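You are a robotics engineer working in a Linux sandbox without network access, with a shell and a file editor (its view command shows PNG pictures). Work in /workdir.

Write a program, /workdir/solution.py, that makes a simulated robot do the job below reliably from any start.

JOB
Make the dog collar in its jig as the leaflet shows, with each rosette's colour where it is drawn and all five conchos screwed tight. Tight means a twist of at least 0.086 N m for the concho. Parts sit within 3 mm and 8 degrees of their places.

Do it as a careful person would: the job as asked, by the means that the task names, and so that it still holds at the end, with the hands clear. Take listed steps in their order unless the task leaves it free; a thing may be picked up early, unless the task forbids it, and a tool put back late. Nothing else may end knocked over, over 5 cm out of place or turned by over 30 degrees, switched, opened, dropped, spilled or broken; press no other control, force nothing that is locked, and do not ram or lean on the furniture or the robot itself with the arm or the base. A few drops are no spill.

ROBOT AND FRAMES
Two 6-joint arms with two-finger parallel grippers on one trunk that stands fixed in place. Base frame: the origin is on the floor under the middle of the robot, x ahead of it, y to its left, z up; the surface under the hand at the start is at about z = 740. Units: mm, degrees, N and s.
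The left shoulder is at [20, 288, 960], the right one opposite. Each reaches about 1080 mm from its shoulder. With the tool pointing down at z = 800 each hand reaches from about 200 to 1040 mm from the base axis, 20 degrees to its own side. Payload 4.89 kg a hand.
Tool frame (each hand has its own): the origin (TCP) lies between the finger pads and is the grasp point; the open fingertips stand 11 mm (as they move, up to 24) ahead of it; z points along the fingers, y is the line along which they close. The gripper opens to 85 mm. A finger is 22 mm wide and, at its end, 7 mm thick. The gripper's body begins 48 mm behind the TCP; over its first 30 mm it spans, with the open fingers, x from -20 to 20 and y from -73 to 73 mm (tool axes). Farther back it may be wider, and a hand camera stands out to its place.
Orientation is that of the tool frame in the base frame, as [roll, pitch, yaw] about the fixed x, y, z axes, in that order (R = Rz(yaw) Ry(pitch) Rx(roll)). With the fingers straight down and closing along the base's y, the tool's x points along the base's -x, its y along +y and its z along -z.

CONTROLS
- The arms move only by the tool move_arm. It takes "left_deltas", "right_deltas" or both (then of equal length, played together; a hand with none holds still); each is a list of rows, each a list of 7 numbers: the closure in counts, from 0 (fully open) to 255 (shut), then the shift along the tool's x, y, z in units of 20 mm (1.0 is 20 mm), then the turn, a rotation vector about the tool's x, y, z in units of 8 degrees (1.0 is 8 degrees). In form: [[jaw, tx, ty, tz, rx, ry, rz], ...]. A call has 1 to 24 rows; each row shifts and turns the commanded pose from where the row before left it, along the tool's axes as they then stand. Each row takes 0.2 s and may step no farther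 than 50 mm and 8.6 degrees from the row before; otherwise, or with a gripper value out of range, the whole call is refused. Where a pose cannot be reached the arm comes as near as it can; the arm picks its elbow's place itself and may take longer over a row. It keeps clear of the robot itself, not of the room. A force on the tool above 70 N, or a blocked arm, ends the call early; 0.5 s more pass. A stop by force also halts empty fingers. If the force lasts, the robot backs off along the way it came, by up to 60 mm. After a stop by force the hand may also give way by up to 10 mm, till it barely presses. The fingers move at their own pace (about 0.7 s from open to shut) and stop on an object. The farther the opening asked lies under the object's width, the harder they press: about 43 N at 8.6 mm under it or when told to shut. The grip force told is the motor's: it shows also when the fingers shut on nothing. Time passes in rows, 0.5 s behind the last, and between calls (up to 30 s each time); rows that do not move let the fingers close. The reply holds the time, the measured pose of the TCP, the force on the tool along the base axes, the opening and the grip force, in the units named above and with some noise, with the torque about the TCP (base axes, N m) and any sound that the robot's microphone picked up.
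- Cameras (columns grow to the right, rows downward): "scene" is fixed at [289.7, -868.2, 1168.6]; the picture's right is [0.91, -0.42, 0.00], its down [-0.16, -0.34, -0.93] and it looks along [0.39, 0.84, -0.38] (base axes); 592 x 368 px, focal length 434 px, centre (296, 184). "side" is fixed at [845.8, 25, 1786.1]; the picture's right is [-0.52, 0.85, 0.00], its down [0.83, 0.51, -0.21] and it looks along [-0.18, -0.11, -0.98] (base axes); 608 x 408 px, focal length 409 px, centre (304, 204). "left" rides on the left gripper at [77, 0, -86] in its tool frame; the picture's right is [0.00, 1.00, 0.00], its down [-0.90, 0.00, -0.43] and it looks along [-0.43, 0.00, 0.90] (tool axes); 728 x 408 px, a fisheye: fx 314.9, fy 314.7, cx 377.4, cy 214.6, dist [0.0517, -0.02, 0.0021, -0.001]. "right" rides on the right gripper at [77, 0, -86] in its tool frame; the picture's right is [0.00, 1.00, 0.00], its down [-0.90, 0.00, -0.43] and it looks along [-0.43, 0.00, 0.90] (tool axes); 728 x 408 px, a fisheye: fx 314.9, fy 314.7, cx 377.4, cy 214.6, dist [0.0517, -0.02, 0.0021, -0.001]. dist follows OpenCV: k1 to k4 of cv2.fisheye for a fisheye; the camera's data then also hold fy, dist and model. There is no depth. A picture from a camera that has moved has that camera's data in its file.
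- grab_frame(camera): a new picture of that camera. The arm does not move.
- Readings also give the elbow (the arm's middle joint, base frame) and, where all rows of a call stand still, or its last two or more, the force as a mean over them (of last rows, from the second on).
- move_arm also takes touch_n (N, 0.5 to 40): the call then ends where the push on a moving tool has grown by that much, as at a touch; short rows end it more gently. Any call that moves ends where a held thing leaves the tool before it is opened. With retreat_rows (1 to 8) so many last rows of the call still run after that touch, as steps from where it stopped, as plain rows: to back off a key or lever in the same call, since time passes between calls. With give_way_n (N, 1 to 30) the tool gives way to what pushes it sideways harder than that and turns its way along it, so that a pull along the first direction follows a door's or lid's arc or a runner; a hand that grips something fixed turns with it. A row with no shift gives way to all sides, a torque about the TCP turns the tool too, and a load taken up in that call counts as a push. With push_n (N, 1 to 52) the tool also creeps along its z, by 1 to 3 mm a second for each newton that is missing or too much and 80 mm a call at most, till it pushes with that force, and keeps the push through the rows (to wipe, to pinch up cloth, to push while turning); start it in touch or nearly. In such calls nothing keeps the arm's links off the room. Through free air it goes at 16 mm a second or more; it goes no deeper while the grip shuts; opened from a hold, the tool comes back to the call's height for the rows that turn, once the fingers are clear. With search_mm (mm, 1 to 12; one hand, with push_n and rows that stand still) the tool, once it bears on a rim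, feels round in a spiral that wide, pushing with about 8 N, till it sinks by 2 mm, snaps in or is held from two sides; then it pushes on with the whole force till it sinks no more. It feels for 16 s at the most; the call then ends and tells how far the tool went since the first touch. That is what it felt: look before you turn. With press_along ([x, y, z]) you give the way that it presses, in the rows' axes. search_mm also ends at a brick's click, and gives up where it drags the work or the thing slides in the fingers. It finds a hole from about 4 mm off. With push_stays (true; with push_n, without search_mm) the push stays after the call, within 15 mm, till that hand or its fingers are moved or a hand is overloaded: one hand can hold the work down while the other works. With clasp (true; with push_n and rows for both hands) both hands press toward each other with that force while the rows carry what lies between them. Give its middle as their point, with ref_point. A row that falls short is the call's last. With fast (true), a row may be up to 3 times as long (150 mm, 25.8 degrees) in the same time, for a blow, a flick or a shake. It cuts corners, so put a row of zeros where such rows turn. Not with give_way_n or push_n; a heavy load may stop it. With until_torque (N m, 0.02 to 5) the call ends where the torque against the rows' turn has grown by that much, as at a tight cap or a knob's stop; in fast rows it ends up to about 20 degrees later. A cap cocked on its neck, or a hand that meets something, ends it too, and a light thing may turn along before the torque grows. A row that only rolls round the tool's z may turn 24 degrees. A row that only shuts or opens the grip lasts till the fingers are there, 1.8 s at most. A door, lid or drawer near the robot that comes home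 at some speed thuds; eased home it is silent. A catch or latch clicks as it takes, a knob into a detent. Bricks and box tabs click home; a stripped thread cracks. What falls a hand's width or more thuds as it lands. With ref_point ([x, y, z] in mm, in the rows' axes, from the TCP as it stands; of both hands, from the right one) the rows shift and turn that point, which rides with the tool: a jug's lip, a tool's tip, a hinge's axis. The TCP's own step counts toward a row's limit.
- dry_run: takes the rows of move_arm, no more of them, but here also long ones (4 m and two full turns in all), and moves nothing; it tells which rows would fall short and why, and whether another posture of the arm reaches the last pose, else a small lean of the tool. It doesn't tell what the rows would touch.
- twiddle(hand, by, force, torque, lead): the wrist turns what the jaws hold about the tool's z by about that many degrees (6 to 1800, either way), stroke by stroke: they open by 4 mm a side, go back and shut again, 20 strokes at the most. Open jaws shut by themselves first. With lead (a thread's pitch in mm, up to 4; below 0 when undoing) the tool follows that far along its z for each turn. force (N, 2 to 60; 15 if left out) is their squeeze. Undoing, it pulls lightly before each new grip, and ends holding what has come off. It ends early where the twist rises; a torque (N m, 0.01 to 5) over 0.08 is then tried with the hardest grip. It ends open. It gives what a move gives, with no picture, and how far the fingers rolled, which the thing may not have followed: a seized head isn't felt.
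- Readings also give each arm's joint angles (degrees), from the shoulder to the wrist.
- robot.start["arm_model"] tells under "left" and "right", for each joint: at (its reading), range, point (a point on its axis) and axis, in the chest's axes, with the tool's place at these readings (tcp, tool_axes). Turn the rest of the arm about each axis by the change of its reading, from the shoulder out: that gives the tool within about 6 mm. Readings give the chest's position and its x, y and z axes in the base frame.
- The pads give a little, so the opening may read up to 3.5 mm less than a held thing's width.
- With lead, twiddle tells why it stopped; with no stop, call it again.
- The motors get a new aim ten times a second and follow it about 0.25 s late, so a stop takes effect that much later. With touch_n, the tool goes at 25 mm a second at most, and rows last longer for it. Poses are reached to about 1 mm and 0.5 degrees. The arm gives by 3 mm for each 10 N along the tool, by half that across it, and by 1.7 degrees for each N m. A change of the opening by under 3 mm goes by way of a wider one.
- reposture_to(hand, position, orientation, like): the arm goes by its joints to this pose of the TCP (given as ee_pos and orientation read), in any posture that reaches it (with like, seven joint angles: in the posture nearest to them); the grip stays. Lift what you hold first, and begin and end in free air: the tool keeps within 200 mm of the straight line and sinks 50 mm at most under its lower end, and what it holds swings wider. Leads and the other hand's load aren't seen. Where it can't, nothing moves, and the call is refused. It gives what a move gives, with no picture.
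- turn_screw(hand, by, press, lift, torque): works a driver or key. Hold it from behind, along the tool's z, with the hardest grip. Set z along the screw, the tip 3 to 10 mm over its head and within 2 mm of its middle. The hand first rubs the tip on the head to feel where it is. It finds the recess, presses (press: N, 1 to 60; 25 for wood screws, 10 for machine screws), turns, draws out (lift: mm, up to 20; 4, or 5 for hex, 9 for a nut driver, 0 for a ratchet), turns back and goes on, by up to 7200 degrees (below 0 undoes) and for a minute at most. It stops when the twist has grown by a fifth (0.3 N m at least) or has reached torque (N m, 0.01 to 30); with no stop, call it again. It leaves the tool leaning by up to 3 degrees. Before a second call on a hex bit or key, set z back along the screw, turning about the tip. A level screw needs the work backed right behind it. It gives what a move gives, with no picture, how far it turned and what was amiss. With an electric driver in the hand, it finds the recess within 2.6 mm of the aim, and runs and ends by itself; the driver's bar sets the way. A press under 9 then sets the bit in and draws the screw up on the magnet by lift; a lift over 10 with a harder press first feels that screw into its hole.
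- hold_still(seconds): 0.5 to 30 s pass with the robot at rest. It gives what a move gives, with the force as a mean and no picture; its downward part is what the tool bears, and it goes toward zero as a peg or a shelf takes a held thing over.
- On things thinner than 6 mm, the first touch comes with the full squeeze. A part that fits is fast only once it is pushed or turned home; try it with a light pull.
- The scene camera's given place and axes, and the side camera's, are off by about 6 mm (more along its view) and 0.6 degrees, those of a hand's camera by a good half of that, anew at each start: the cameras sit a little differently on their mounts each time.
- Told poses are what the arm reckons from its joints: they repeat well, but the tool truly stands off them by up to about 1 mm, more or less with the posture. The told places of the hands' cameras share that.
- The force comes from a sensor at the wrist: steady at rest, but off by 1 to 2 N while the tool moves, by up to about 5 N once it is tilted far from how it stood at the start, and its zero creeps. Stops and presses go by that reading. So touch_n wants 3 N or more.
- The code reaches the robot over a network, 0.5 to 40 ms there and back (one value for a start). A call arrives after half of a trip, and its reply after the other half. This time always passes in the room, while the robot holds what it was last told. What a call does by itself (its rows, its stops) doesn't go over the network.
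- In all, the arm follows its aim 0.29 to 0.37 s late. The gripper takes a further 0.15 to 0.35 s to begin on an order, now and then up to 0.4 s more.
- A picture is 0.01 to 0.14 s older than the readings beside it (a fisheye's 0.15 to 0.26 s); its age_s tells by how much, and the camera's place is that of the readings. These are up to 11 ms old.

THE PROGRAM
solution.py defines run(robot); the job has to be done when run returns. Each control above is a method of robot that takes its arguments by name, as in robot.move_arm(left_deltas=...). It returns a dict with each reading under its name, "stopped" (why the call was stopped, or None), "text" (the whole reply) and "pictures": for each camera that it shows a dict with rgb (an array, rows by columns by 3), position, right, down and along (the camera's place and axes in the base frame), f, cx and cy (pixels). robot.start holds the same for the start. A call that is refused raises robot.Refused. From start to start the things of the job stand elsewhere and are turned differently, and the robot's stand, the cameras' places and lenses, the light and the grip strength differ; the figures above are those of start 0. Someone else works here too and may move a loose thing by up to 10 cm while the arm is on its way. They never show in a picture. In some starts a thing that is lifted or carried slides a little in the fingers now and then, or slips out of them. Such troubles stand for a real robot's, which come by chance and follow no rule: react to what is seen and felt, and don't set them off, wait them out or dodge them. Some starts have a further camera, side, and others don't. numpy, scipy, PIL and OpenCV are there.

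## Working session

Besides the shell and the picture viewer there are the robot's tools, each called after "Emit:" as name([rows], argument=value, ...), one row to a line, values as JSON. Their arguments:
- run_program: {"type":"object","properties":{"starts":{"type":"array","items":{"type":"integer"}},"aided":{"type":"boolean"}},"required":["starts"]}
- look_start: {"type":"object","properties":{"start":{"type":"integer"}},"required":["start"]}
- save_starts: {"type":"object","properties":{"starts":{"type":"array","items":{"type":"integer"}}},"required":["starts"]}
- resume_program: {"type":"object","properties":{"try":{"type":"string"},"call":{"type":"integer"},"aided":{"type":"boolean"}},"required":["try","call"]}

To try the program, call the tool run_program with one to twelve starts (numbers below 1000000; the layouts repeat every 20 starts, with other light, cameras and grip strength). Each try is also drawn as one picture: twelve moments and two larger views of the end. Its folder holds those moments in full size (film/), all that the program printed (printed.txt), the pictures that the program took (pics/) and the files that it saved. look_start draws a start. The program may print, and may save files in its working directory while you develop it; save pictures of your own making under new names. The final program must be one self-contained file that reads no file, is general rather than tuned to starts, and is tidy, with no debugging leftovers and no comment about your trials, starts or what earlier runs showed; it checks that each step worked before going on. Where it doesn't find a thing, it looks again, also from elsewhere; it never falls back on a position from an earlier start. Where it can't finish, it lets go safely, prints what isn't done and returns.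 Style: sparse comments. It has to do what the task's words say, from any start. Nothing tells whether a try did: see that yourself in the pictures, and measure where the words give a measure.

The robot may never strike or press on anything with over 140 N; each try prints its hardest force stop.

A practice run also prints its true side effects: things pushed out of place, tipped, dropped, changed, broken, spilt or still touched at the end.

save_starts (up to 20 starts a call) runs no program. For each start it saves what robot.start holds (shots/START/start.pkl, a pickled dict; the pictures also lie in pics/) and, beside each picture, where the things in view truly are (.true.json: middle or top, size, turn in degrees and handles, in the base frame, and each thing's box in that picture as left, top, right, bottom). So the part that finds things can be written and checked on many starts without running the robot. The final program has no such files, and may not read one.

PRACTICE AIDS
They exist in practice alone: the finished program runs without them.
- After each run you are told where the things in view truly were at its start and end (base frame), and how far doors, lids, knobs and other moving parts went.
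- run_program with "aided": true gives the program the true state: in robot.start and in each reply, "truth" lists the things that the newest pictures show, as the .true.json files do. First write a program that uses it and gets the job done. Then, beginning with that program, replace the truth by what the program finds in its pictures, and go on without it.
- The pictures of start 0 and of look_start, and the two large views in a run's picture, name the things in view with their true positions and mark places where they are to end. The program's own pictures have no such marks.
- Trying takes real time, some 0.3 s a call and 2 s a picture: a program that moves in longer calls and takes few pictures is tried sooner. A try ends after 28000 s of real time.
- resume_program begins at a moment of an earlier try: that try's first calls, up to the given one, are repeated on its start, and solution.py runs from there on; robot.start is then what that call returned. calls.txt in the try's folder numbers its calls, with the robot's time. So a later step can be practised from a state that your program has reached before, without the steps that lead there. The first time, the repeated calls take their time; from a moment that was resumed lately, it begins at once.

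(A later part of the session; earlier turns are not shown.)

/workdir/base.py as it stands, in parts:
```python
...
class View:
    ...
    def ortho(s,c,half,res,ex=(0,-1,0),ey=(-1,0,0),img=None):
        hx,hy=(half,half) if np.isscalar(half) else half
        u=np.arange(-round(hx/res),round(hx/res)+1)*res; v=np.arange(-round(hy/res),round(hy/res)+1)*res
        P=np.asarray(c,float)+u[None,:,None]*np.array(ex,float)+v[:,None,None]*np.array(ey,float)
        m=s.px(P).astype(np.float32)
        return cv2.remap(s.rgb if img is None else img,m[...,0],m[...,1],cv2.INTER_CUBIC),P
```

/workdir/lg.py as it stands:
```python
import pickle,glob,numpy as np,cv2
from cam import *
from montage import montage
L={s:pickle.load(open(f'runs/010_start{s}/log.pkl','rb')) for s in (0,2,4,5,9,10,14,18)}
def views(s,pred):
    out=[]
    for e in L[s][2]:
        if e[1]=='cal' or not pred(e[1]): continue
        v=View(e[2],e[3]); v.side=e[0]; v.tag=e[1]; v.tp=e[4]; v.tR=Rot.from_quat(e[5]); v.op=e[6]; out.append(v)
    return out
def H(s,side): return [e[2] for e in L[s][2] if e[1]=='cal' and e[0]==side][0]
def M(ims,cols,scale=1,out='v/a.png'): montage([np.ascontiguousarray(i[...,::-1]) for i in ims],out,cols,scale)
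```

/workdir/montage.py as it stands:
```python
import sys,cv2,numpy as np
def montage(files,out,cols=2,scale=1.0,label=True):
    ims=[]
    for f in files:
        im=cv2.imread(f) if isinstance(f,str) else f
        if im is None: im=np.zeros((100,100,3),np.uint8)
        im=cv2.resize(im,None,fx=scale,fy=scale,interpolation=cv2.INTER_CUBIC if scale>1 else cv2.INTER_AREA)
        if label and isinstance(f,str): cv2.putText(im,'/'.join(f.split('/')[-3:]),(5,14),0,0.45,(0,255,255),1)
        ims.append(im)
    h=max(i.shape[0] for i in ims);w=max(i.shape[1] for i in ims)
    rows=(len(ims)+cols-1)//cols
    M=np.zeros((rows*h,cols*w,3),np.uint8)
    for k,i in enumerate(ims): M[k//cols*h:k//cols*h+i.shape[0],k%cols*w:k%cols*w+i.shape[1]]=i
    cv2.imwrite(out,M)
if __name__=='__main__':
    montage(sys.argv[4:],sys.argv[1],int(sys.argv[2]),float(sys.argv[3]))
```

View /workdir/v/a.png

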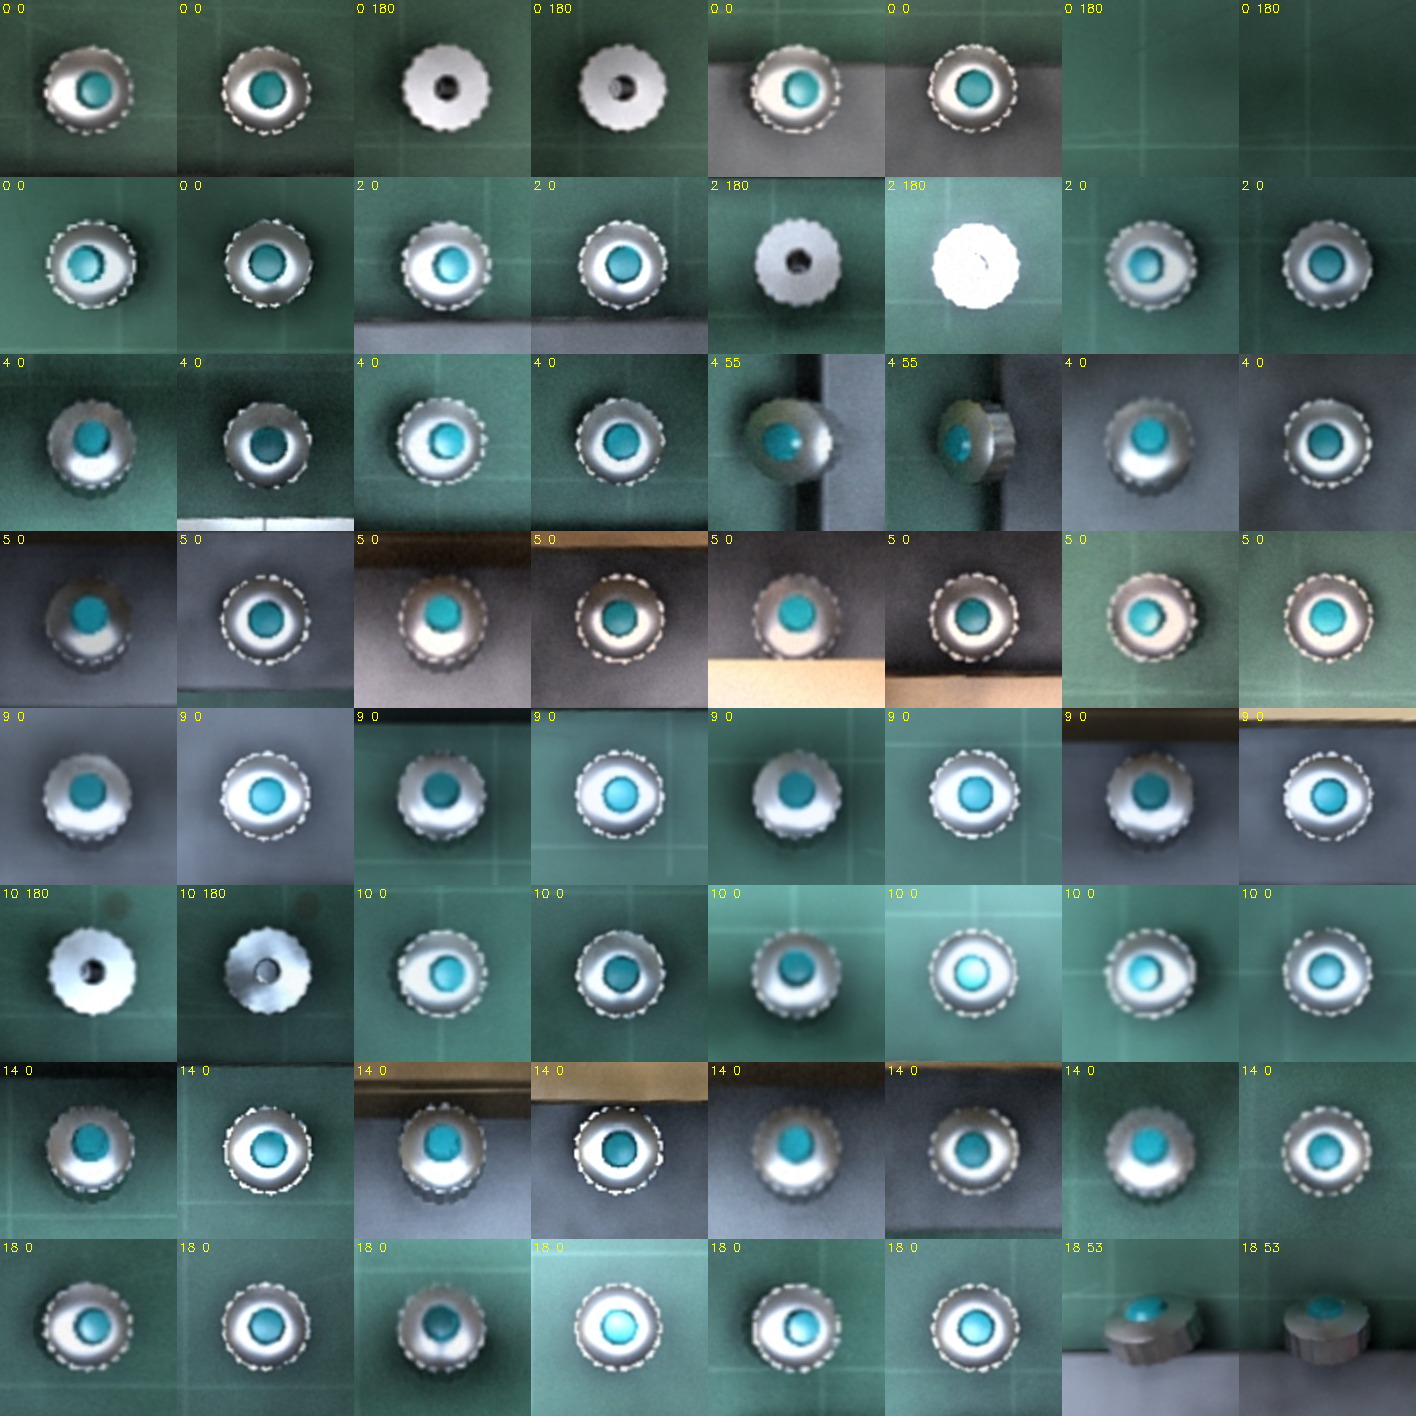

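View /workdir/v/b.png

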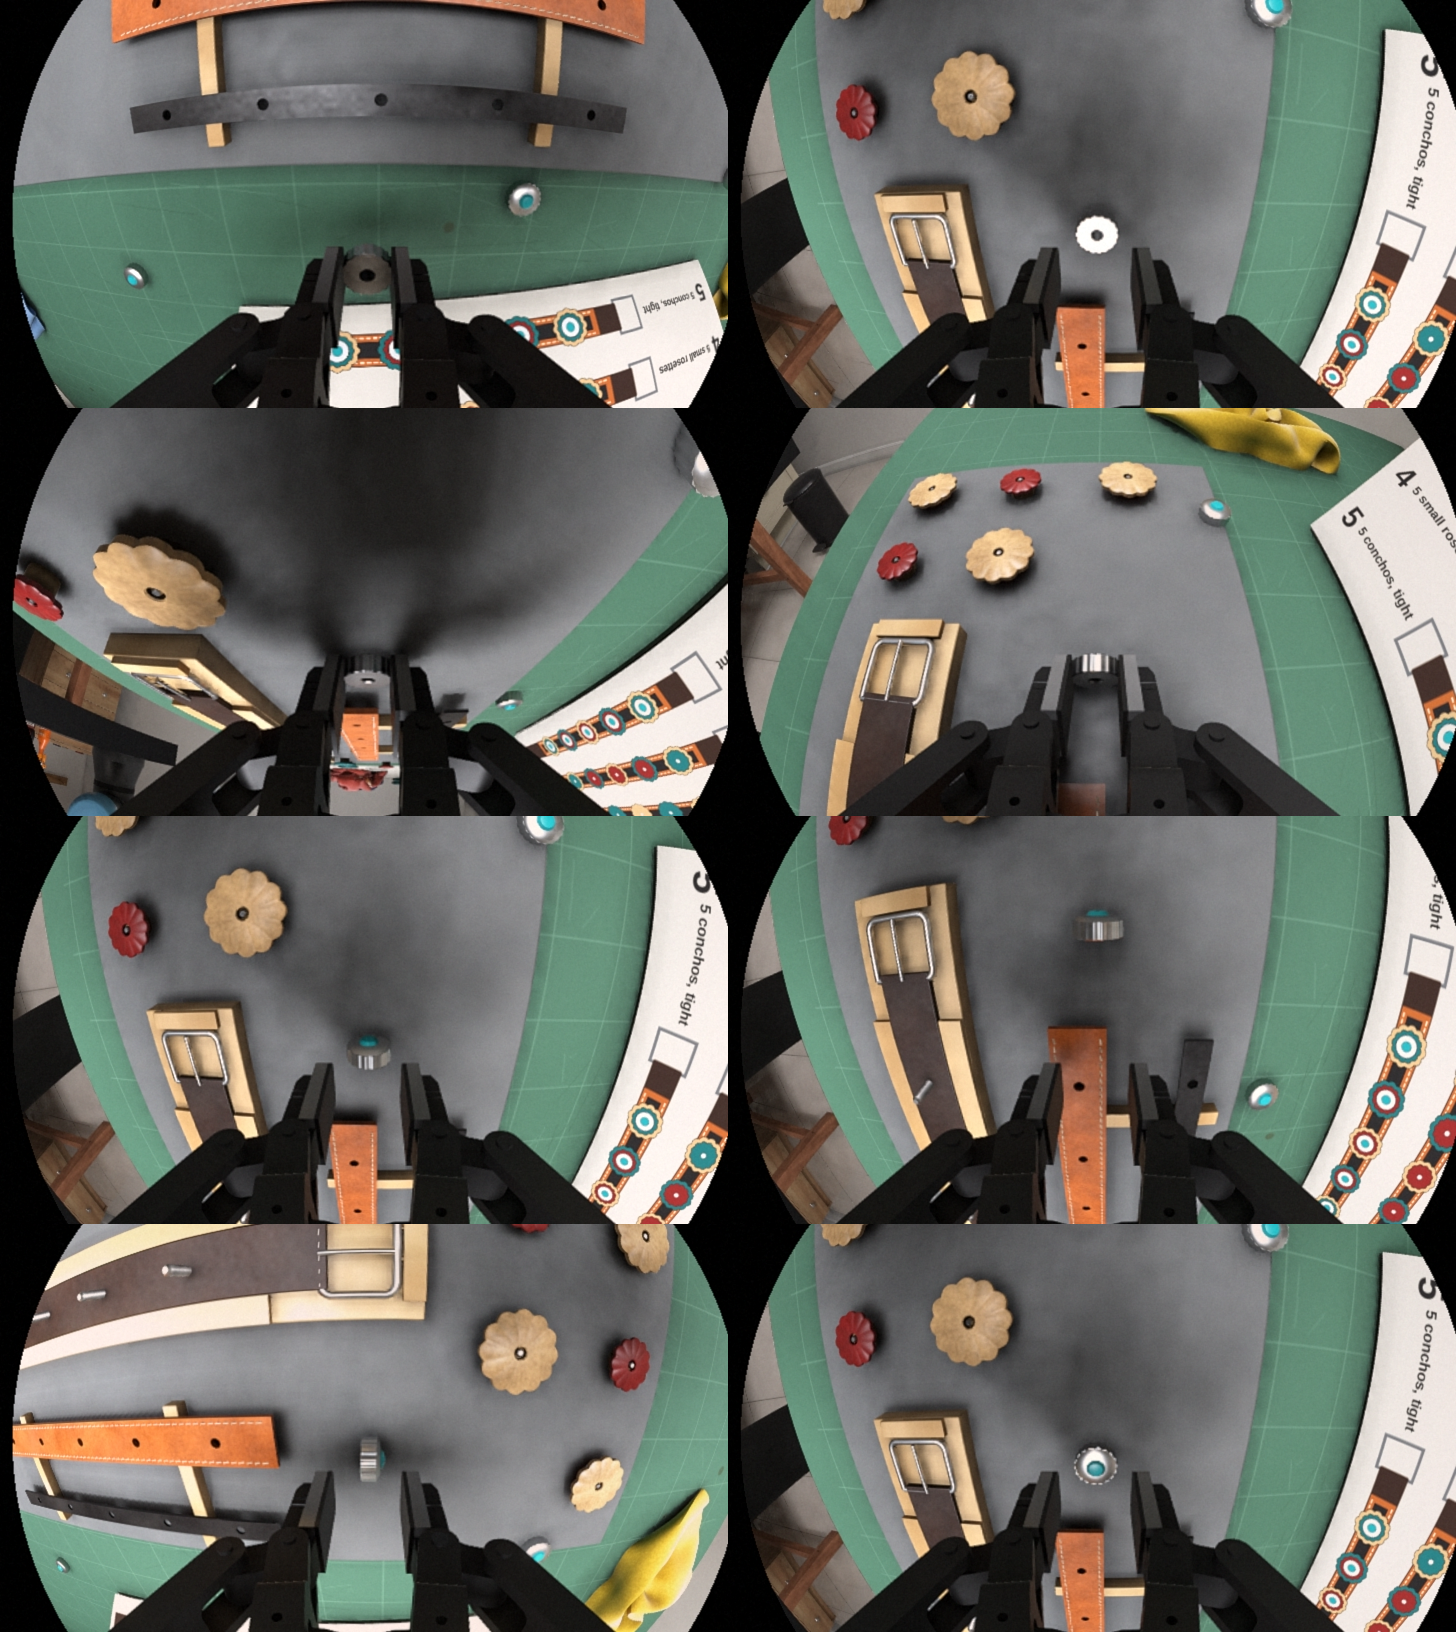

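```bash
cd /workdir && python3 -c "
from lg import *
ims=[]
for s in L:
    for v in views(s,lambda t:t=='jig'):
        h=H(s,v.side)[2]
        im,G=v.ortho(h+[-85,0,20.5],(230,22),0.33); im=im.copy(); ims.append(im)
M(ims[:12],1,1)
"; ls runs/006_start0/pics/*.png runs/007_start0/pics/*.png
```

```text
runs/006_start0/pics/000_left.png
runs/006_start0/pics/000_right.png
runs/006_start0/pics/000_scene.png
runs/006_start0/pics/000_side.png
runs/006_start0/pics/005_left.png
runs/006_start0/pics/008_left.png
runs/006_start0/pics/012_left.png
runs/006_start0/pics/016_left.png
runs/006_start0/pics/019_left.png
runs/006_start0/pics/023_left.png
runs/006_start0/pics/071_left.png
runs/006_start0/pics/075_left.png
runs/006_start0/pics/078_left.png
runs/006_start0/pics/093_left.png
runs/006_start0/pics/099_left.png
runs/006_start0/pics/104_left.png
runs/006_start0/pics/112_left.png
runs/006_start0/pics/115_left.png
runs/006_start0/pics/119_left.png
runs/006_start0/pics/136_left.png
runs/006_start0/pics/141_left.png
runs/006_start0/pics/146_left.png
runs/007_start0/pics/147_left.png
runs/007_start0/pics/151_left.png
runs/007_start0/pics/167_left.png
runs/007_start0/pics/173_left.png
runs/007_start0/pics/177_left.png
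runs/007_start0/pics/188_left.png
runs/007_start0/pics/194_left.png
runs/007_start0/pics/198_left.png
runs/007_start0/pics/209_left.png
runs/007_start0/pics/213_left.png
runs/007_start0/pics/216_left.png
runs/007_start0/pics/220_left.png
runs/007_start0/pics/225_left.png
runs/007_start0/pics/236_left.png
runs/007_start0/pics/241_left.png
runs/007_start0/pics/245_left.png
runs/007_start0/pics/250_left.png
runs/007_start0/pics/254_left.png
runs/007_start0/pics/259_left.png
runs/007_start0/pics/263_left.png
```

View /workdir/v/a.png

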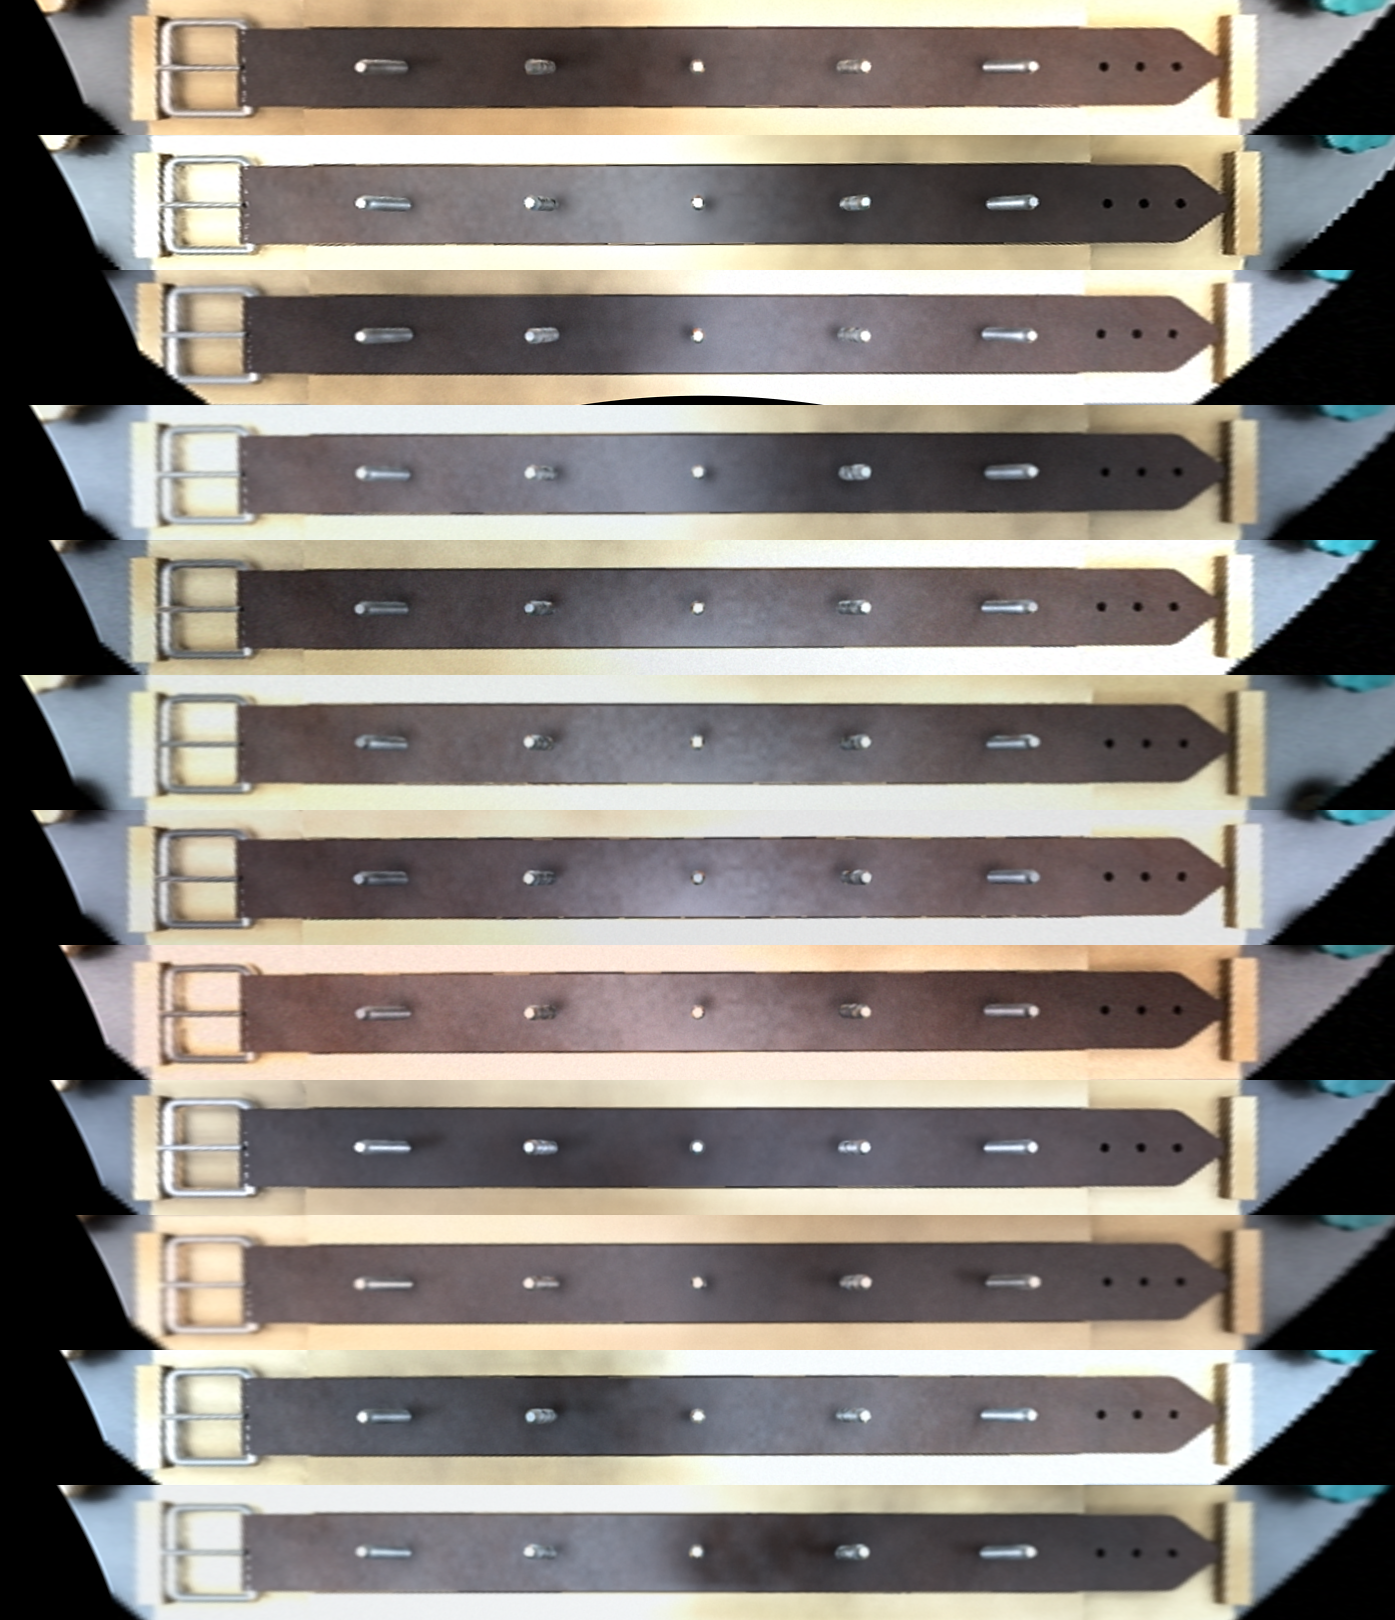

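```bash
cd /workdir && python3 montage.py v/a.png 2 1 runs/006_start0/pics/{075,078,093,104,115,119,136,146}_left.png; python3 montage.py v/b.png 2 1 runs/007_start0/pics/{151,167,173,177,188,213,245,250}_left.png
```

```text
(no output)
```

View /workdir/v/a.png

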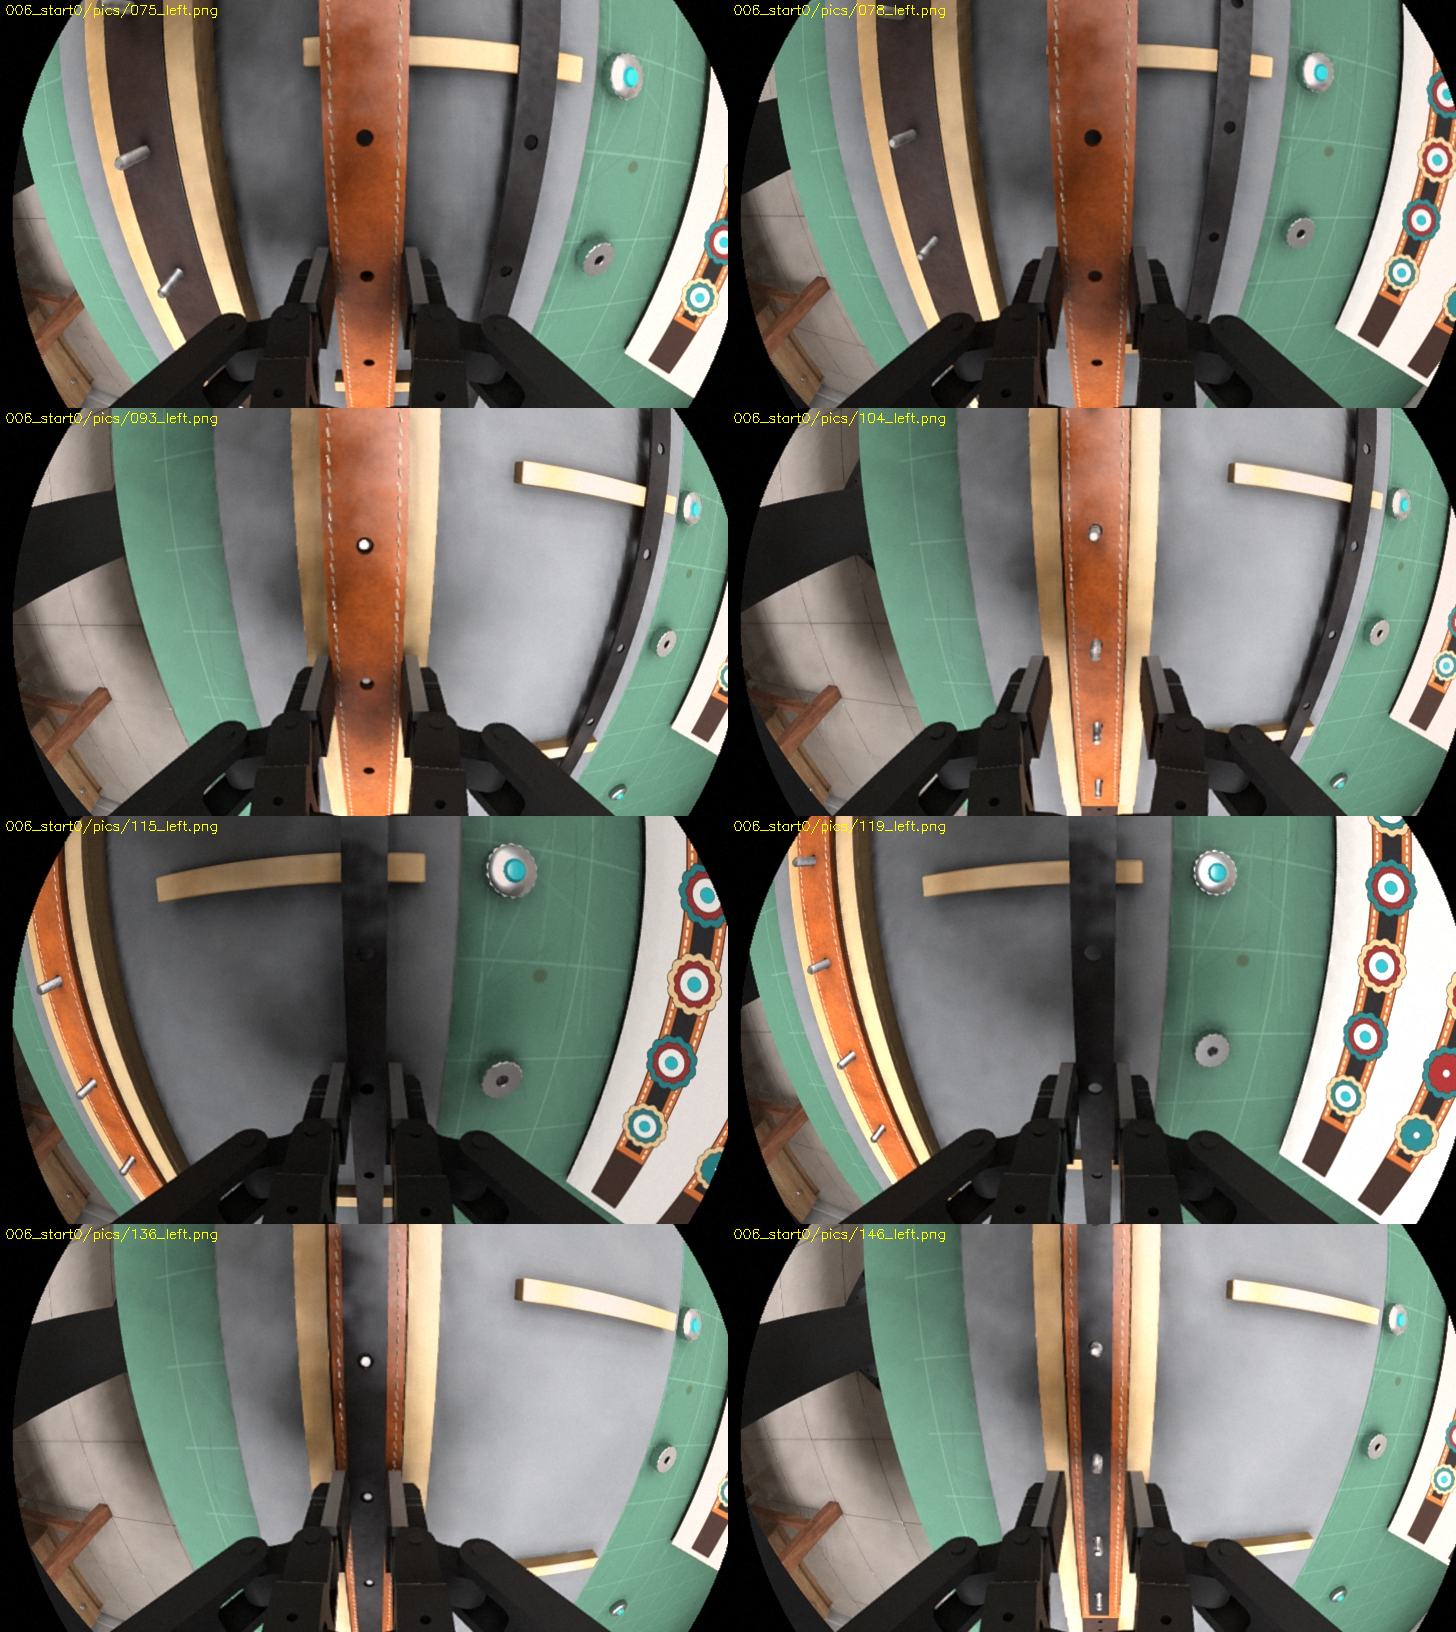

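View /workdir/v/b.png

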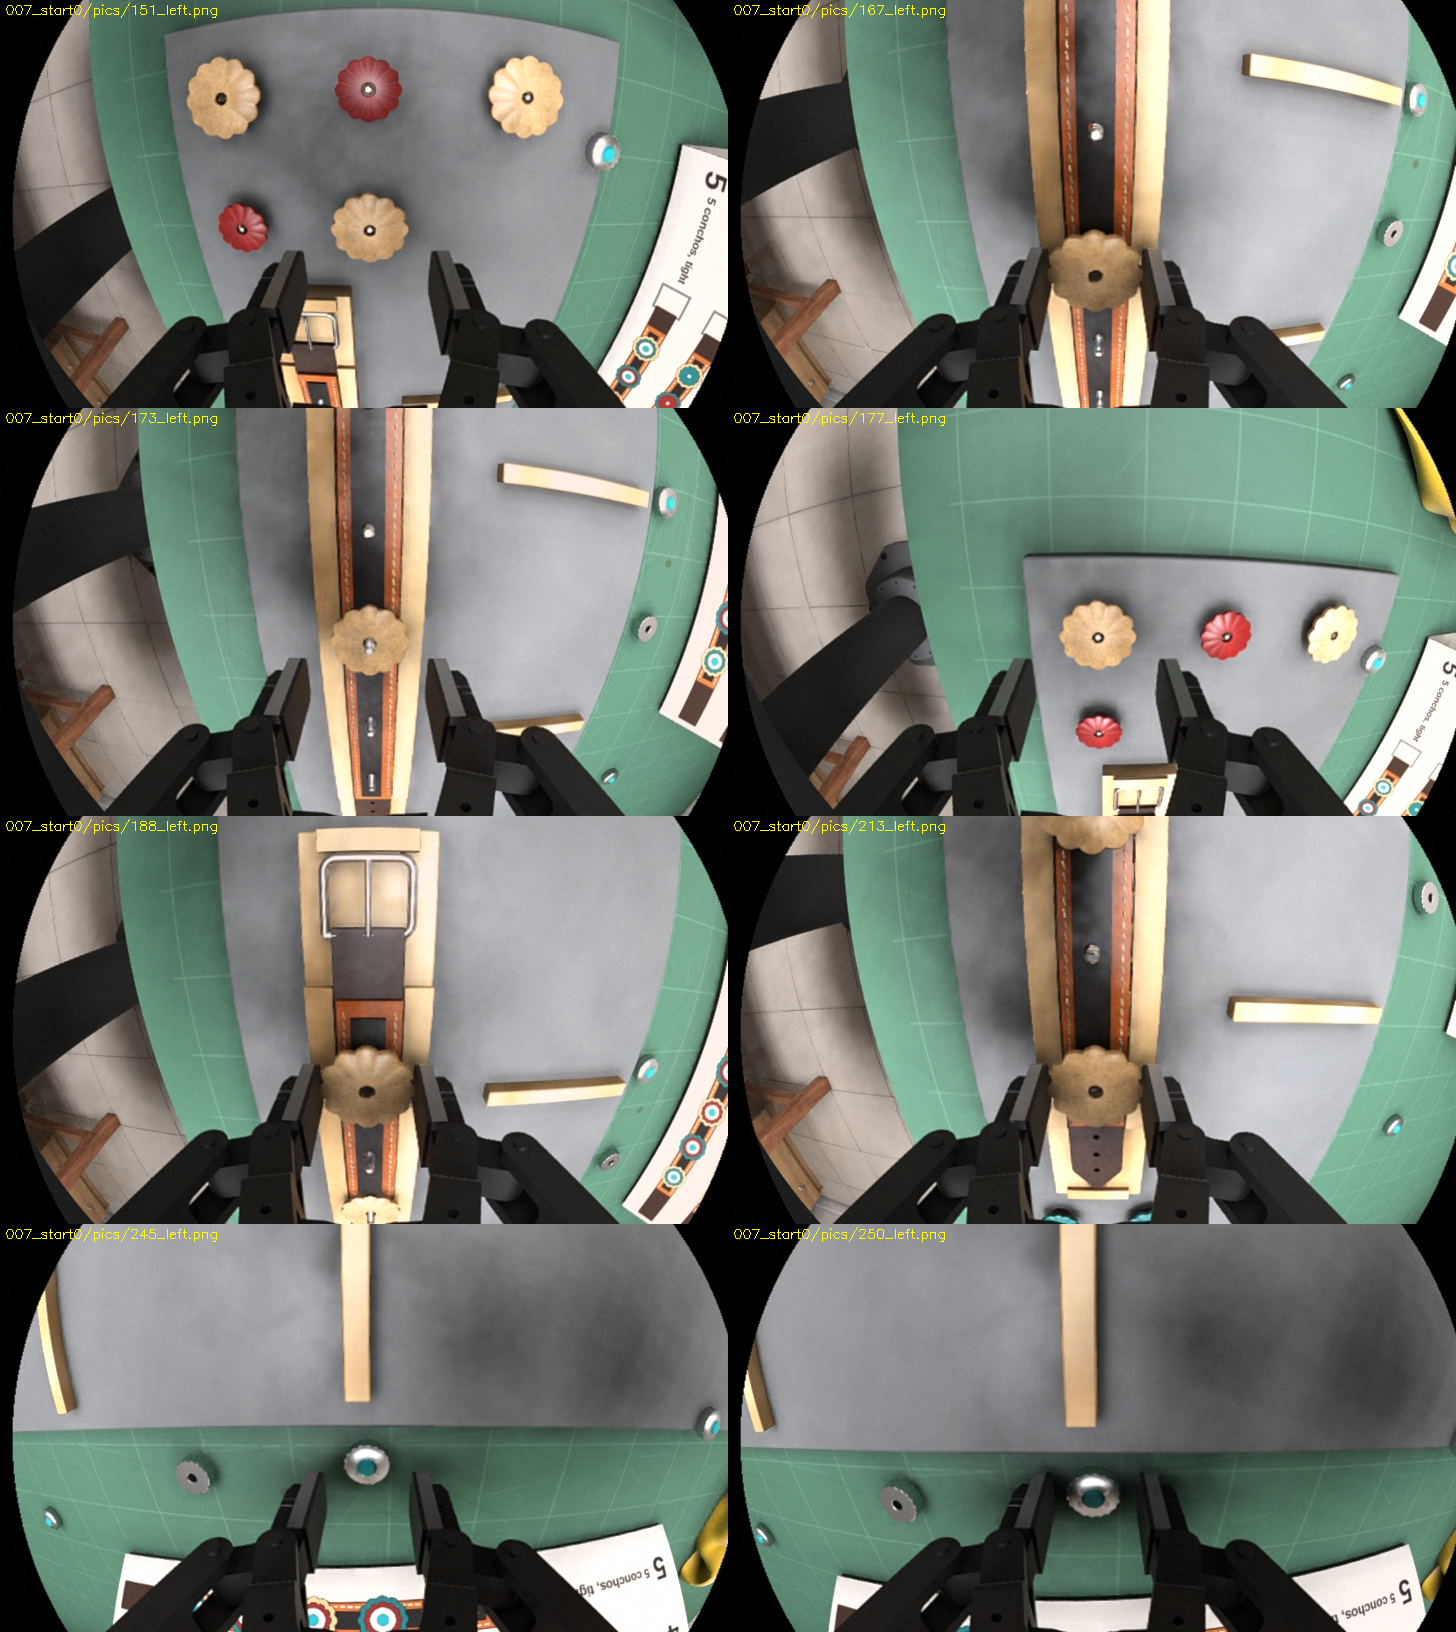

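```bash
cd /workdir && for r in 006 007 009; do echo == $r; sed -n '/^def run/,$p' runs/${r}_start0/solution.py; done; cat runs/009_start0/printed.txt | cut -c1-330 | tail -40
```

```text
== 006
def run(robot):
    a=Arm(robot,'left'); b=Arm(robot,'right')
    C=np.array(truth(a,'face strap')[0][0])
    b.go([450,-500,1050],down())
    H=calib(a,C); O=H[2].copy()
    pickle.dump((a.fix,H),open('cal.pkl','wb'))
    for w in(22,40,60):
        a.go(O+[20,190,25],down(),jaw=counts(w)); a.wait()
        a.go(O+[20,190,0],step=1.0,touch_n=3); a.show(('touch',w,tip(w)))
    a.go(O+[20,190,50])
    a.go(O+[-85,0,50],jaw=255)
    a.go(O+[-85,28,35]);a.wait()
    a.go(O+[-85,28,15],step=1.0,touch_n=3); a.show('strap top')
    a.go(O+[-85,28,50]); a.go(O+[-85-22,28,50],down(90));a.go(O+[-85-22,28,35]);a.wait()
    a.go(O+[-85-22,28,15],step=1.0,touch_n=3); a.show('rail top')
    a.go(O+[-85-22,28,60]); a.go(O+[-85,0,48]);a.wait()
    a.go(O+[-85,0,30],step=1.0,touch_n=3); a.show('post top')
    a.go(O+[-85,0,60])
    R=down(-90)
    for name,P,w,th in(('face strap',O,28,3.5),('inlay strip',O+[60,0,-1.5],15,2)):
        a.go(P+[0,0,60],R,jaw=counts(w+12))
        g=P+[0,0,tip(w)-th-2.5]
        a.settle(g,R)
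        a.look()
        a.go(jaw=255); a.show('grip'); a.look()
        rel=a.R.inv().apply(P-a.p); print('rel',rel)
        a.go(g+[0,0,30],step=15); a.look(); a.show('lifted'); print(truth(a,name))
        tgt=O+[-85,0,0]; tgt[2]=g[2]+(O[2]+18.5-(P[2]-th))
        tgt[:2]-=R.apply(rel)[:2]
        a.go(tgt+[0,0,10]); a.settle(tgt,R); v=a.look(); print(truth(a,name))
        for k in range(4):
            ok=a.go(a.cp-[0,0,5],step=1,touch_n=4); a.show('down')
            if not ok: break
        a.look(); print(truth(a,name))
        a.go(jaw=counts(w+10)); a.go(a.cp+[0,0,30]); a.look(); print(truth(a,name))
== 007
def run(robot):
    a=Arm(robot,'left'); b=Arm(robot,'right')
    a.fix,H=pickle.load(open('/workdir/runs/006_start0/cal.pkl','rb')); O=H[2].copy()
    E=O-[720,-45,0]; E[2]=0
    R=down(-90)
    post=lambda k: np.array([O[0]-85,O[1]+56*k,785])
    for name,P,w,k,off in(('large rosette',[675,215,761],40,0,0),('large rosette',[605,285,761],40,2,1.0),('large rosette',[750,285,761],40,-2,2.0),('small rosette',[605,215,761],30,0,0)):
        P=E+P
        a.go(a.cp*[1,1,0]+[0,0,830]); a.go(P+[0,0,60],R,jaw=counts(w+12)); a.look()
        g=P+[0,0,tip(w)-2]
        a.go(g,step=15); a.go(jaw=255); a.show('grip')
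        rel=a.R.inv().apply(P-a.p); print('rel',rel)
        a.go(g+[0,0,40],step=15)
        tgt=post(k)+[0,0,tip(w)-2+1.5]
        tgt[:2]-=R.apply(rel)[:2]; tgt[1]+=off
        a.go(tgt+[0,0,10]); a.settle(tgt,R,tol=0.4,rtol=1); v=a.look(); print(truth(a,name,post(k)))
        ok=a.go(a.cp-[0,0,9.5 if w==40 else 6],step=1,touch_n=4); a.show('down')
        if not ok and a.p[2]>tgt[2]-4:
            a.look()
            a.take(robot.move_arm(left_deltas=[[255,0,0,0,0,0,0]]*3,push_n=4,search_mm=3)); a.sync(); a.show('search'); a.look()
        a.go(jaw=counts(w+10)); a.go(a.cp+[0,0,30]); a.look(); print(truth(a,name,post(k)))
    P=E+[837,43,740]; w=22
    a.go(P+[0,0,100],down(0),jaw=counts(36)); a.go(P+[0,0,50]); a.look()
    a.go(P+[0,0,25.2],step=10); a.wait(); a.look(); a.go(jaw=255); a.show('grip'); rel=a.R.inv().apply(P-a.p); print('rel',rel)
    a.go(P+[0,0,90],step=20); a.look()
    R=down(0)
    tgt=post(0)+[0,0,25.2+1.5]; tgt[:2]-=R.apply(rel)[:2]
    a.go(tgt+[0,0,15]); a.settle(tgt,R,tol=0.3,rtol=1); a.look(); print(truth(a,'concho',post(0)))
    a.go(a.cp-[0,0,8],step=0.5,touch_n=3); a.show('down'); a.look(); print(truth(a,'concho',post(0)))
== 009
def run(robot):
    robot.start=robot.hold_still(seconds=0.5)
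    a=Arm(robot,'left')
    post=np.array([635,-44,785])
    def rows(r,**kw):
        a.take(robot.move_arm(left_deltas=[[float(v) for v in x] for x in r],**kw))
    def roll(jaw,deg,lead=0,per=24):
        n=math.ceil(abs(deg)/per); return [[jaw,0,0,lead*deg/360/n/20,0,0,deg/n/8]]*n
    soft=counts(17.5); op=counts(30)
    rows([[soft,0,0,0,0,0,0]]); a.show('soft')
    turn=130
    for k in range(7):
        rows(roll(soft,turn,0.8),until_torque=0.05); a.show('stroke')
        if a.rep['stopped']: break
        rows([[op,0,0,0,0,0,0]]+roll(op,-260)+[[op,0,0,0,0,0,0]]+[[soft,0,0,0,0,0,0]]); a.show('back'); turn=260
    a.look(); print(truth(a,'concho',post))
    y0=yaw_of(a.R)
    rows([[op,0,0,0,0,0,0]]+roll(op,y0-110)+[[op,0,0,0,0,0,0]]*3); a.show('open'); print(a.rep['left_mean force'])
    rows([[255,0,0,0,0,0,0]]); a.show('hard')
    for k in range(30):
        rows(roll(255,4,0.8,2)); print(round(yaw_of(a.R),1),a.T,a.F,a.opening,extra(a.rep))
    a.look(); print(truth(a,'concho',post))
    a.sync();a.go(jaw=op); a.go(a.p+[0,0,30],jaw=counts(32)); a.look()
stroke left [635.  -43.5 806.2] [179.9   0.   50.2] open 21.8 grip 15.5 F [ 0.2 -0.1  0.5] T [ 0.03 -0.03  0.05] t 289.1 []
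back left [635.  -43.5 806. ] [-179.9    0.1  -50.1] open 21.5 grip 15.7 F [-0.1  0.   0. ] T [ 0.   -0.05  0.01] t 293.8 []
stroke left [635.1 -43.8 805.4] [179.9   0.1  49.8] open 21.5 grip 16.7 F [-0.5  0.2  2.8] T [-0.05 -0.06  0.02] t 296.9 []
back left [635.  -43.6 804.9] [-179.9    0.1  -49.8] open 21.1 grip 14.1 F [ 0.  -0.4  0.3] T [ 0.06 -0.01  0.  ] t 301.4 []
stroke left [635.3 -43.7 804.3] [-179.8    0.2  156.1] open 20.4 grip 12.8 F [ 0.2 -0.4  0.7] T [ 0.    0.01 -0.04] t 303.6 ['stopped in row 8 (left hand): the torque grew by the amount asked; the commanded pose is now the measured one']
([635.0, -44.0, 785.0], 90.0, 0)
open left [635.3 -43.7 804.4] [-179.8   -0.2  -70. ] open 30.0 grip 0.1 F [ 0.  -0.5  0. ] T [ 0.08 -0.03  0.01] t 307.7 []
[-0.14, -0.45, -0.01]
hard left [635.3 -43.7 804.4] [-179.8   -0.2  -70. ] open 20.4 grip 42.5 F [-0.1 -0.6  0.1] T [0.08 0.   0.02] t 309.2 []
106.4 [ 0.06 -0.05  0.06] [-0.2 -0.2 -0.1] 20.4 []
102.3 [ 0.05 -0.03  0.09] [-0.2 -0.3  0.1] 20.4 []
98.2 [ 0.03 -0.02  0.1 ] [ 0.  -0.2  0.2] 20.4 []
94.3 [ 0.05 -0.06  0.08] [ 0.  -0.2  0.1] 20.4 []
90.2 [ 0.06 -0.02  0.12] [ 0.3 -0.3 -0.2] 20.4 []
86.4 [ 0.   -0.01  0.12] [ 0.  -0.1  0. ] 20.4 []
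82.4 [-0.02 -0.1   0.17] [-0.6  0.1  0.1] 20.4 []
78.5 [ 0.04 -0.09  0.23] [-0.5 -0.3  0.1] 20.4 []
74.5 [ 0.05 -0.07  0.23] [-0.5 -0.5  0.2] 20.4 []
70.5 [ 0.   -0.02  0.26] [-0.3  0.3  0.9] 20.4 []
66.6 [-0.05 -0.08  0.3 ] [-1.   0.6  0.8] 20.4 []
62.7 [-0.02 -0.05  0.35] [-0.6  0.4  0.7] 20.4 []
58.6 [ 0.05 -0.01  0.35] [ 0.1 -0.5 -0.2] 20.4 []
55.0 [ 0.03 -0.02  0.4 ] [ 0.  -0.2 -0.1] 20.4 []
51.0 [ 0.02 -0.04  0.41] [-0.2 -0.2  0. ] 20.7 []
46.8 [ 0.   -0.02  0.46] [0.  0.  0.3] 20.7 []
43.1 [ 0.09 -0.03  0.48] [ 0.  -0.8  0.2] 20.7 []
38.9 [ 0.05 -0.04  0.44] [ 0.1 -0.2  0.3] 21.1 []
34.8 [0.05 0.   0.39] [-0.2 -0.2  0. ] 21.5 []
30.8 [ 0.02 -0.03  0.35] [ 0.  -0.3  0.1] 21.5 []
26.7 [ 0.07 -0.12  0.28] [-0.6 -0.5  0.3] 21.8 []
22.7 [ 0.06 -0.01  0.25] [-0.2  0.1 -0.3] 21.8 []
18.4 [ 0.02 -0.01  0.16] [ 0.1 -0.4  0. ] 21.8 []
14.2 [ 0.04 -0.02  0.13] [ 0.1 -0.2  0.1] 21.5 []
10.0 [ 0.02 -0.01  0.04] [ 0.1 -0.2  0.4] 21.1 []
6.1 [ 0.05 -0.03 -0.01] [ 0.1 -0.2  0.3] 20.7 []
2.3 [ 0.01 -0.02  0.06] [ 0.  -0.1  0.1] 20.4 []
-1.3 [ 0.01 -0.04  0.38] [ 0.  -0.3 -0.4] 20.4 []
-4.9 [0.02 0.01 0.52] [ 0.2 -0.5  0. ] 20.7 []
-9.2 [ 0.   -0.03  0.43] [-0.1 -0.2  0.1] 21.1 []
([635.0, -44.0, 785.0], 22.0, 0)
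```

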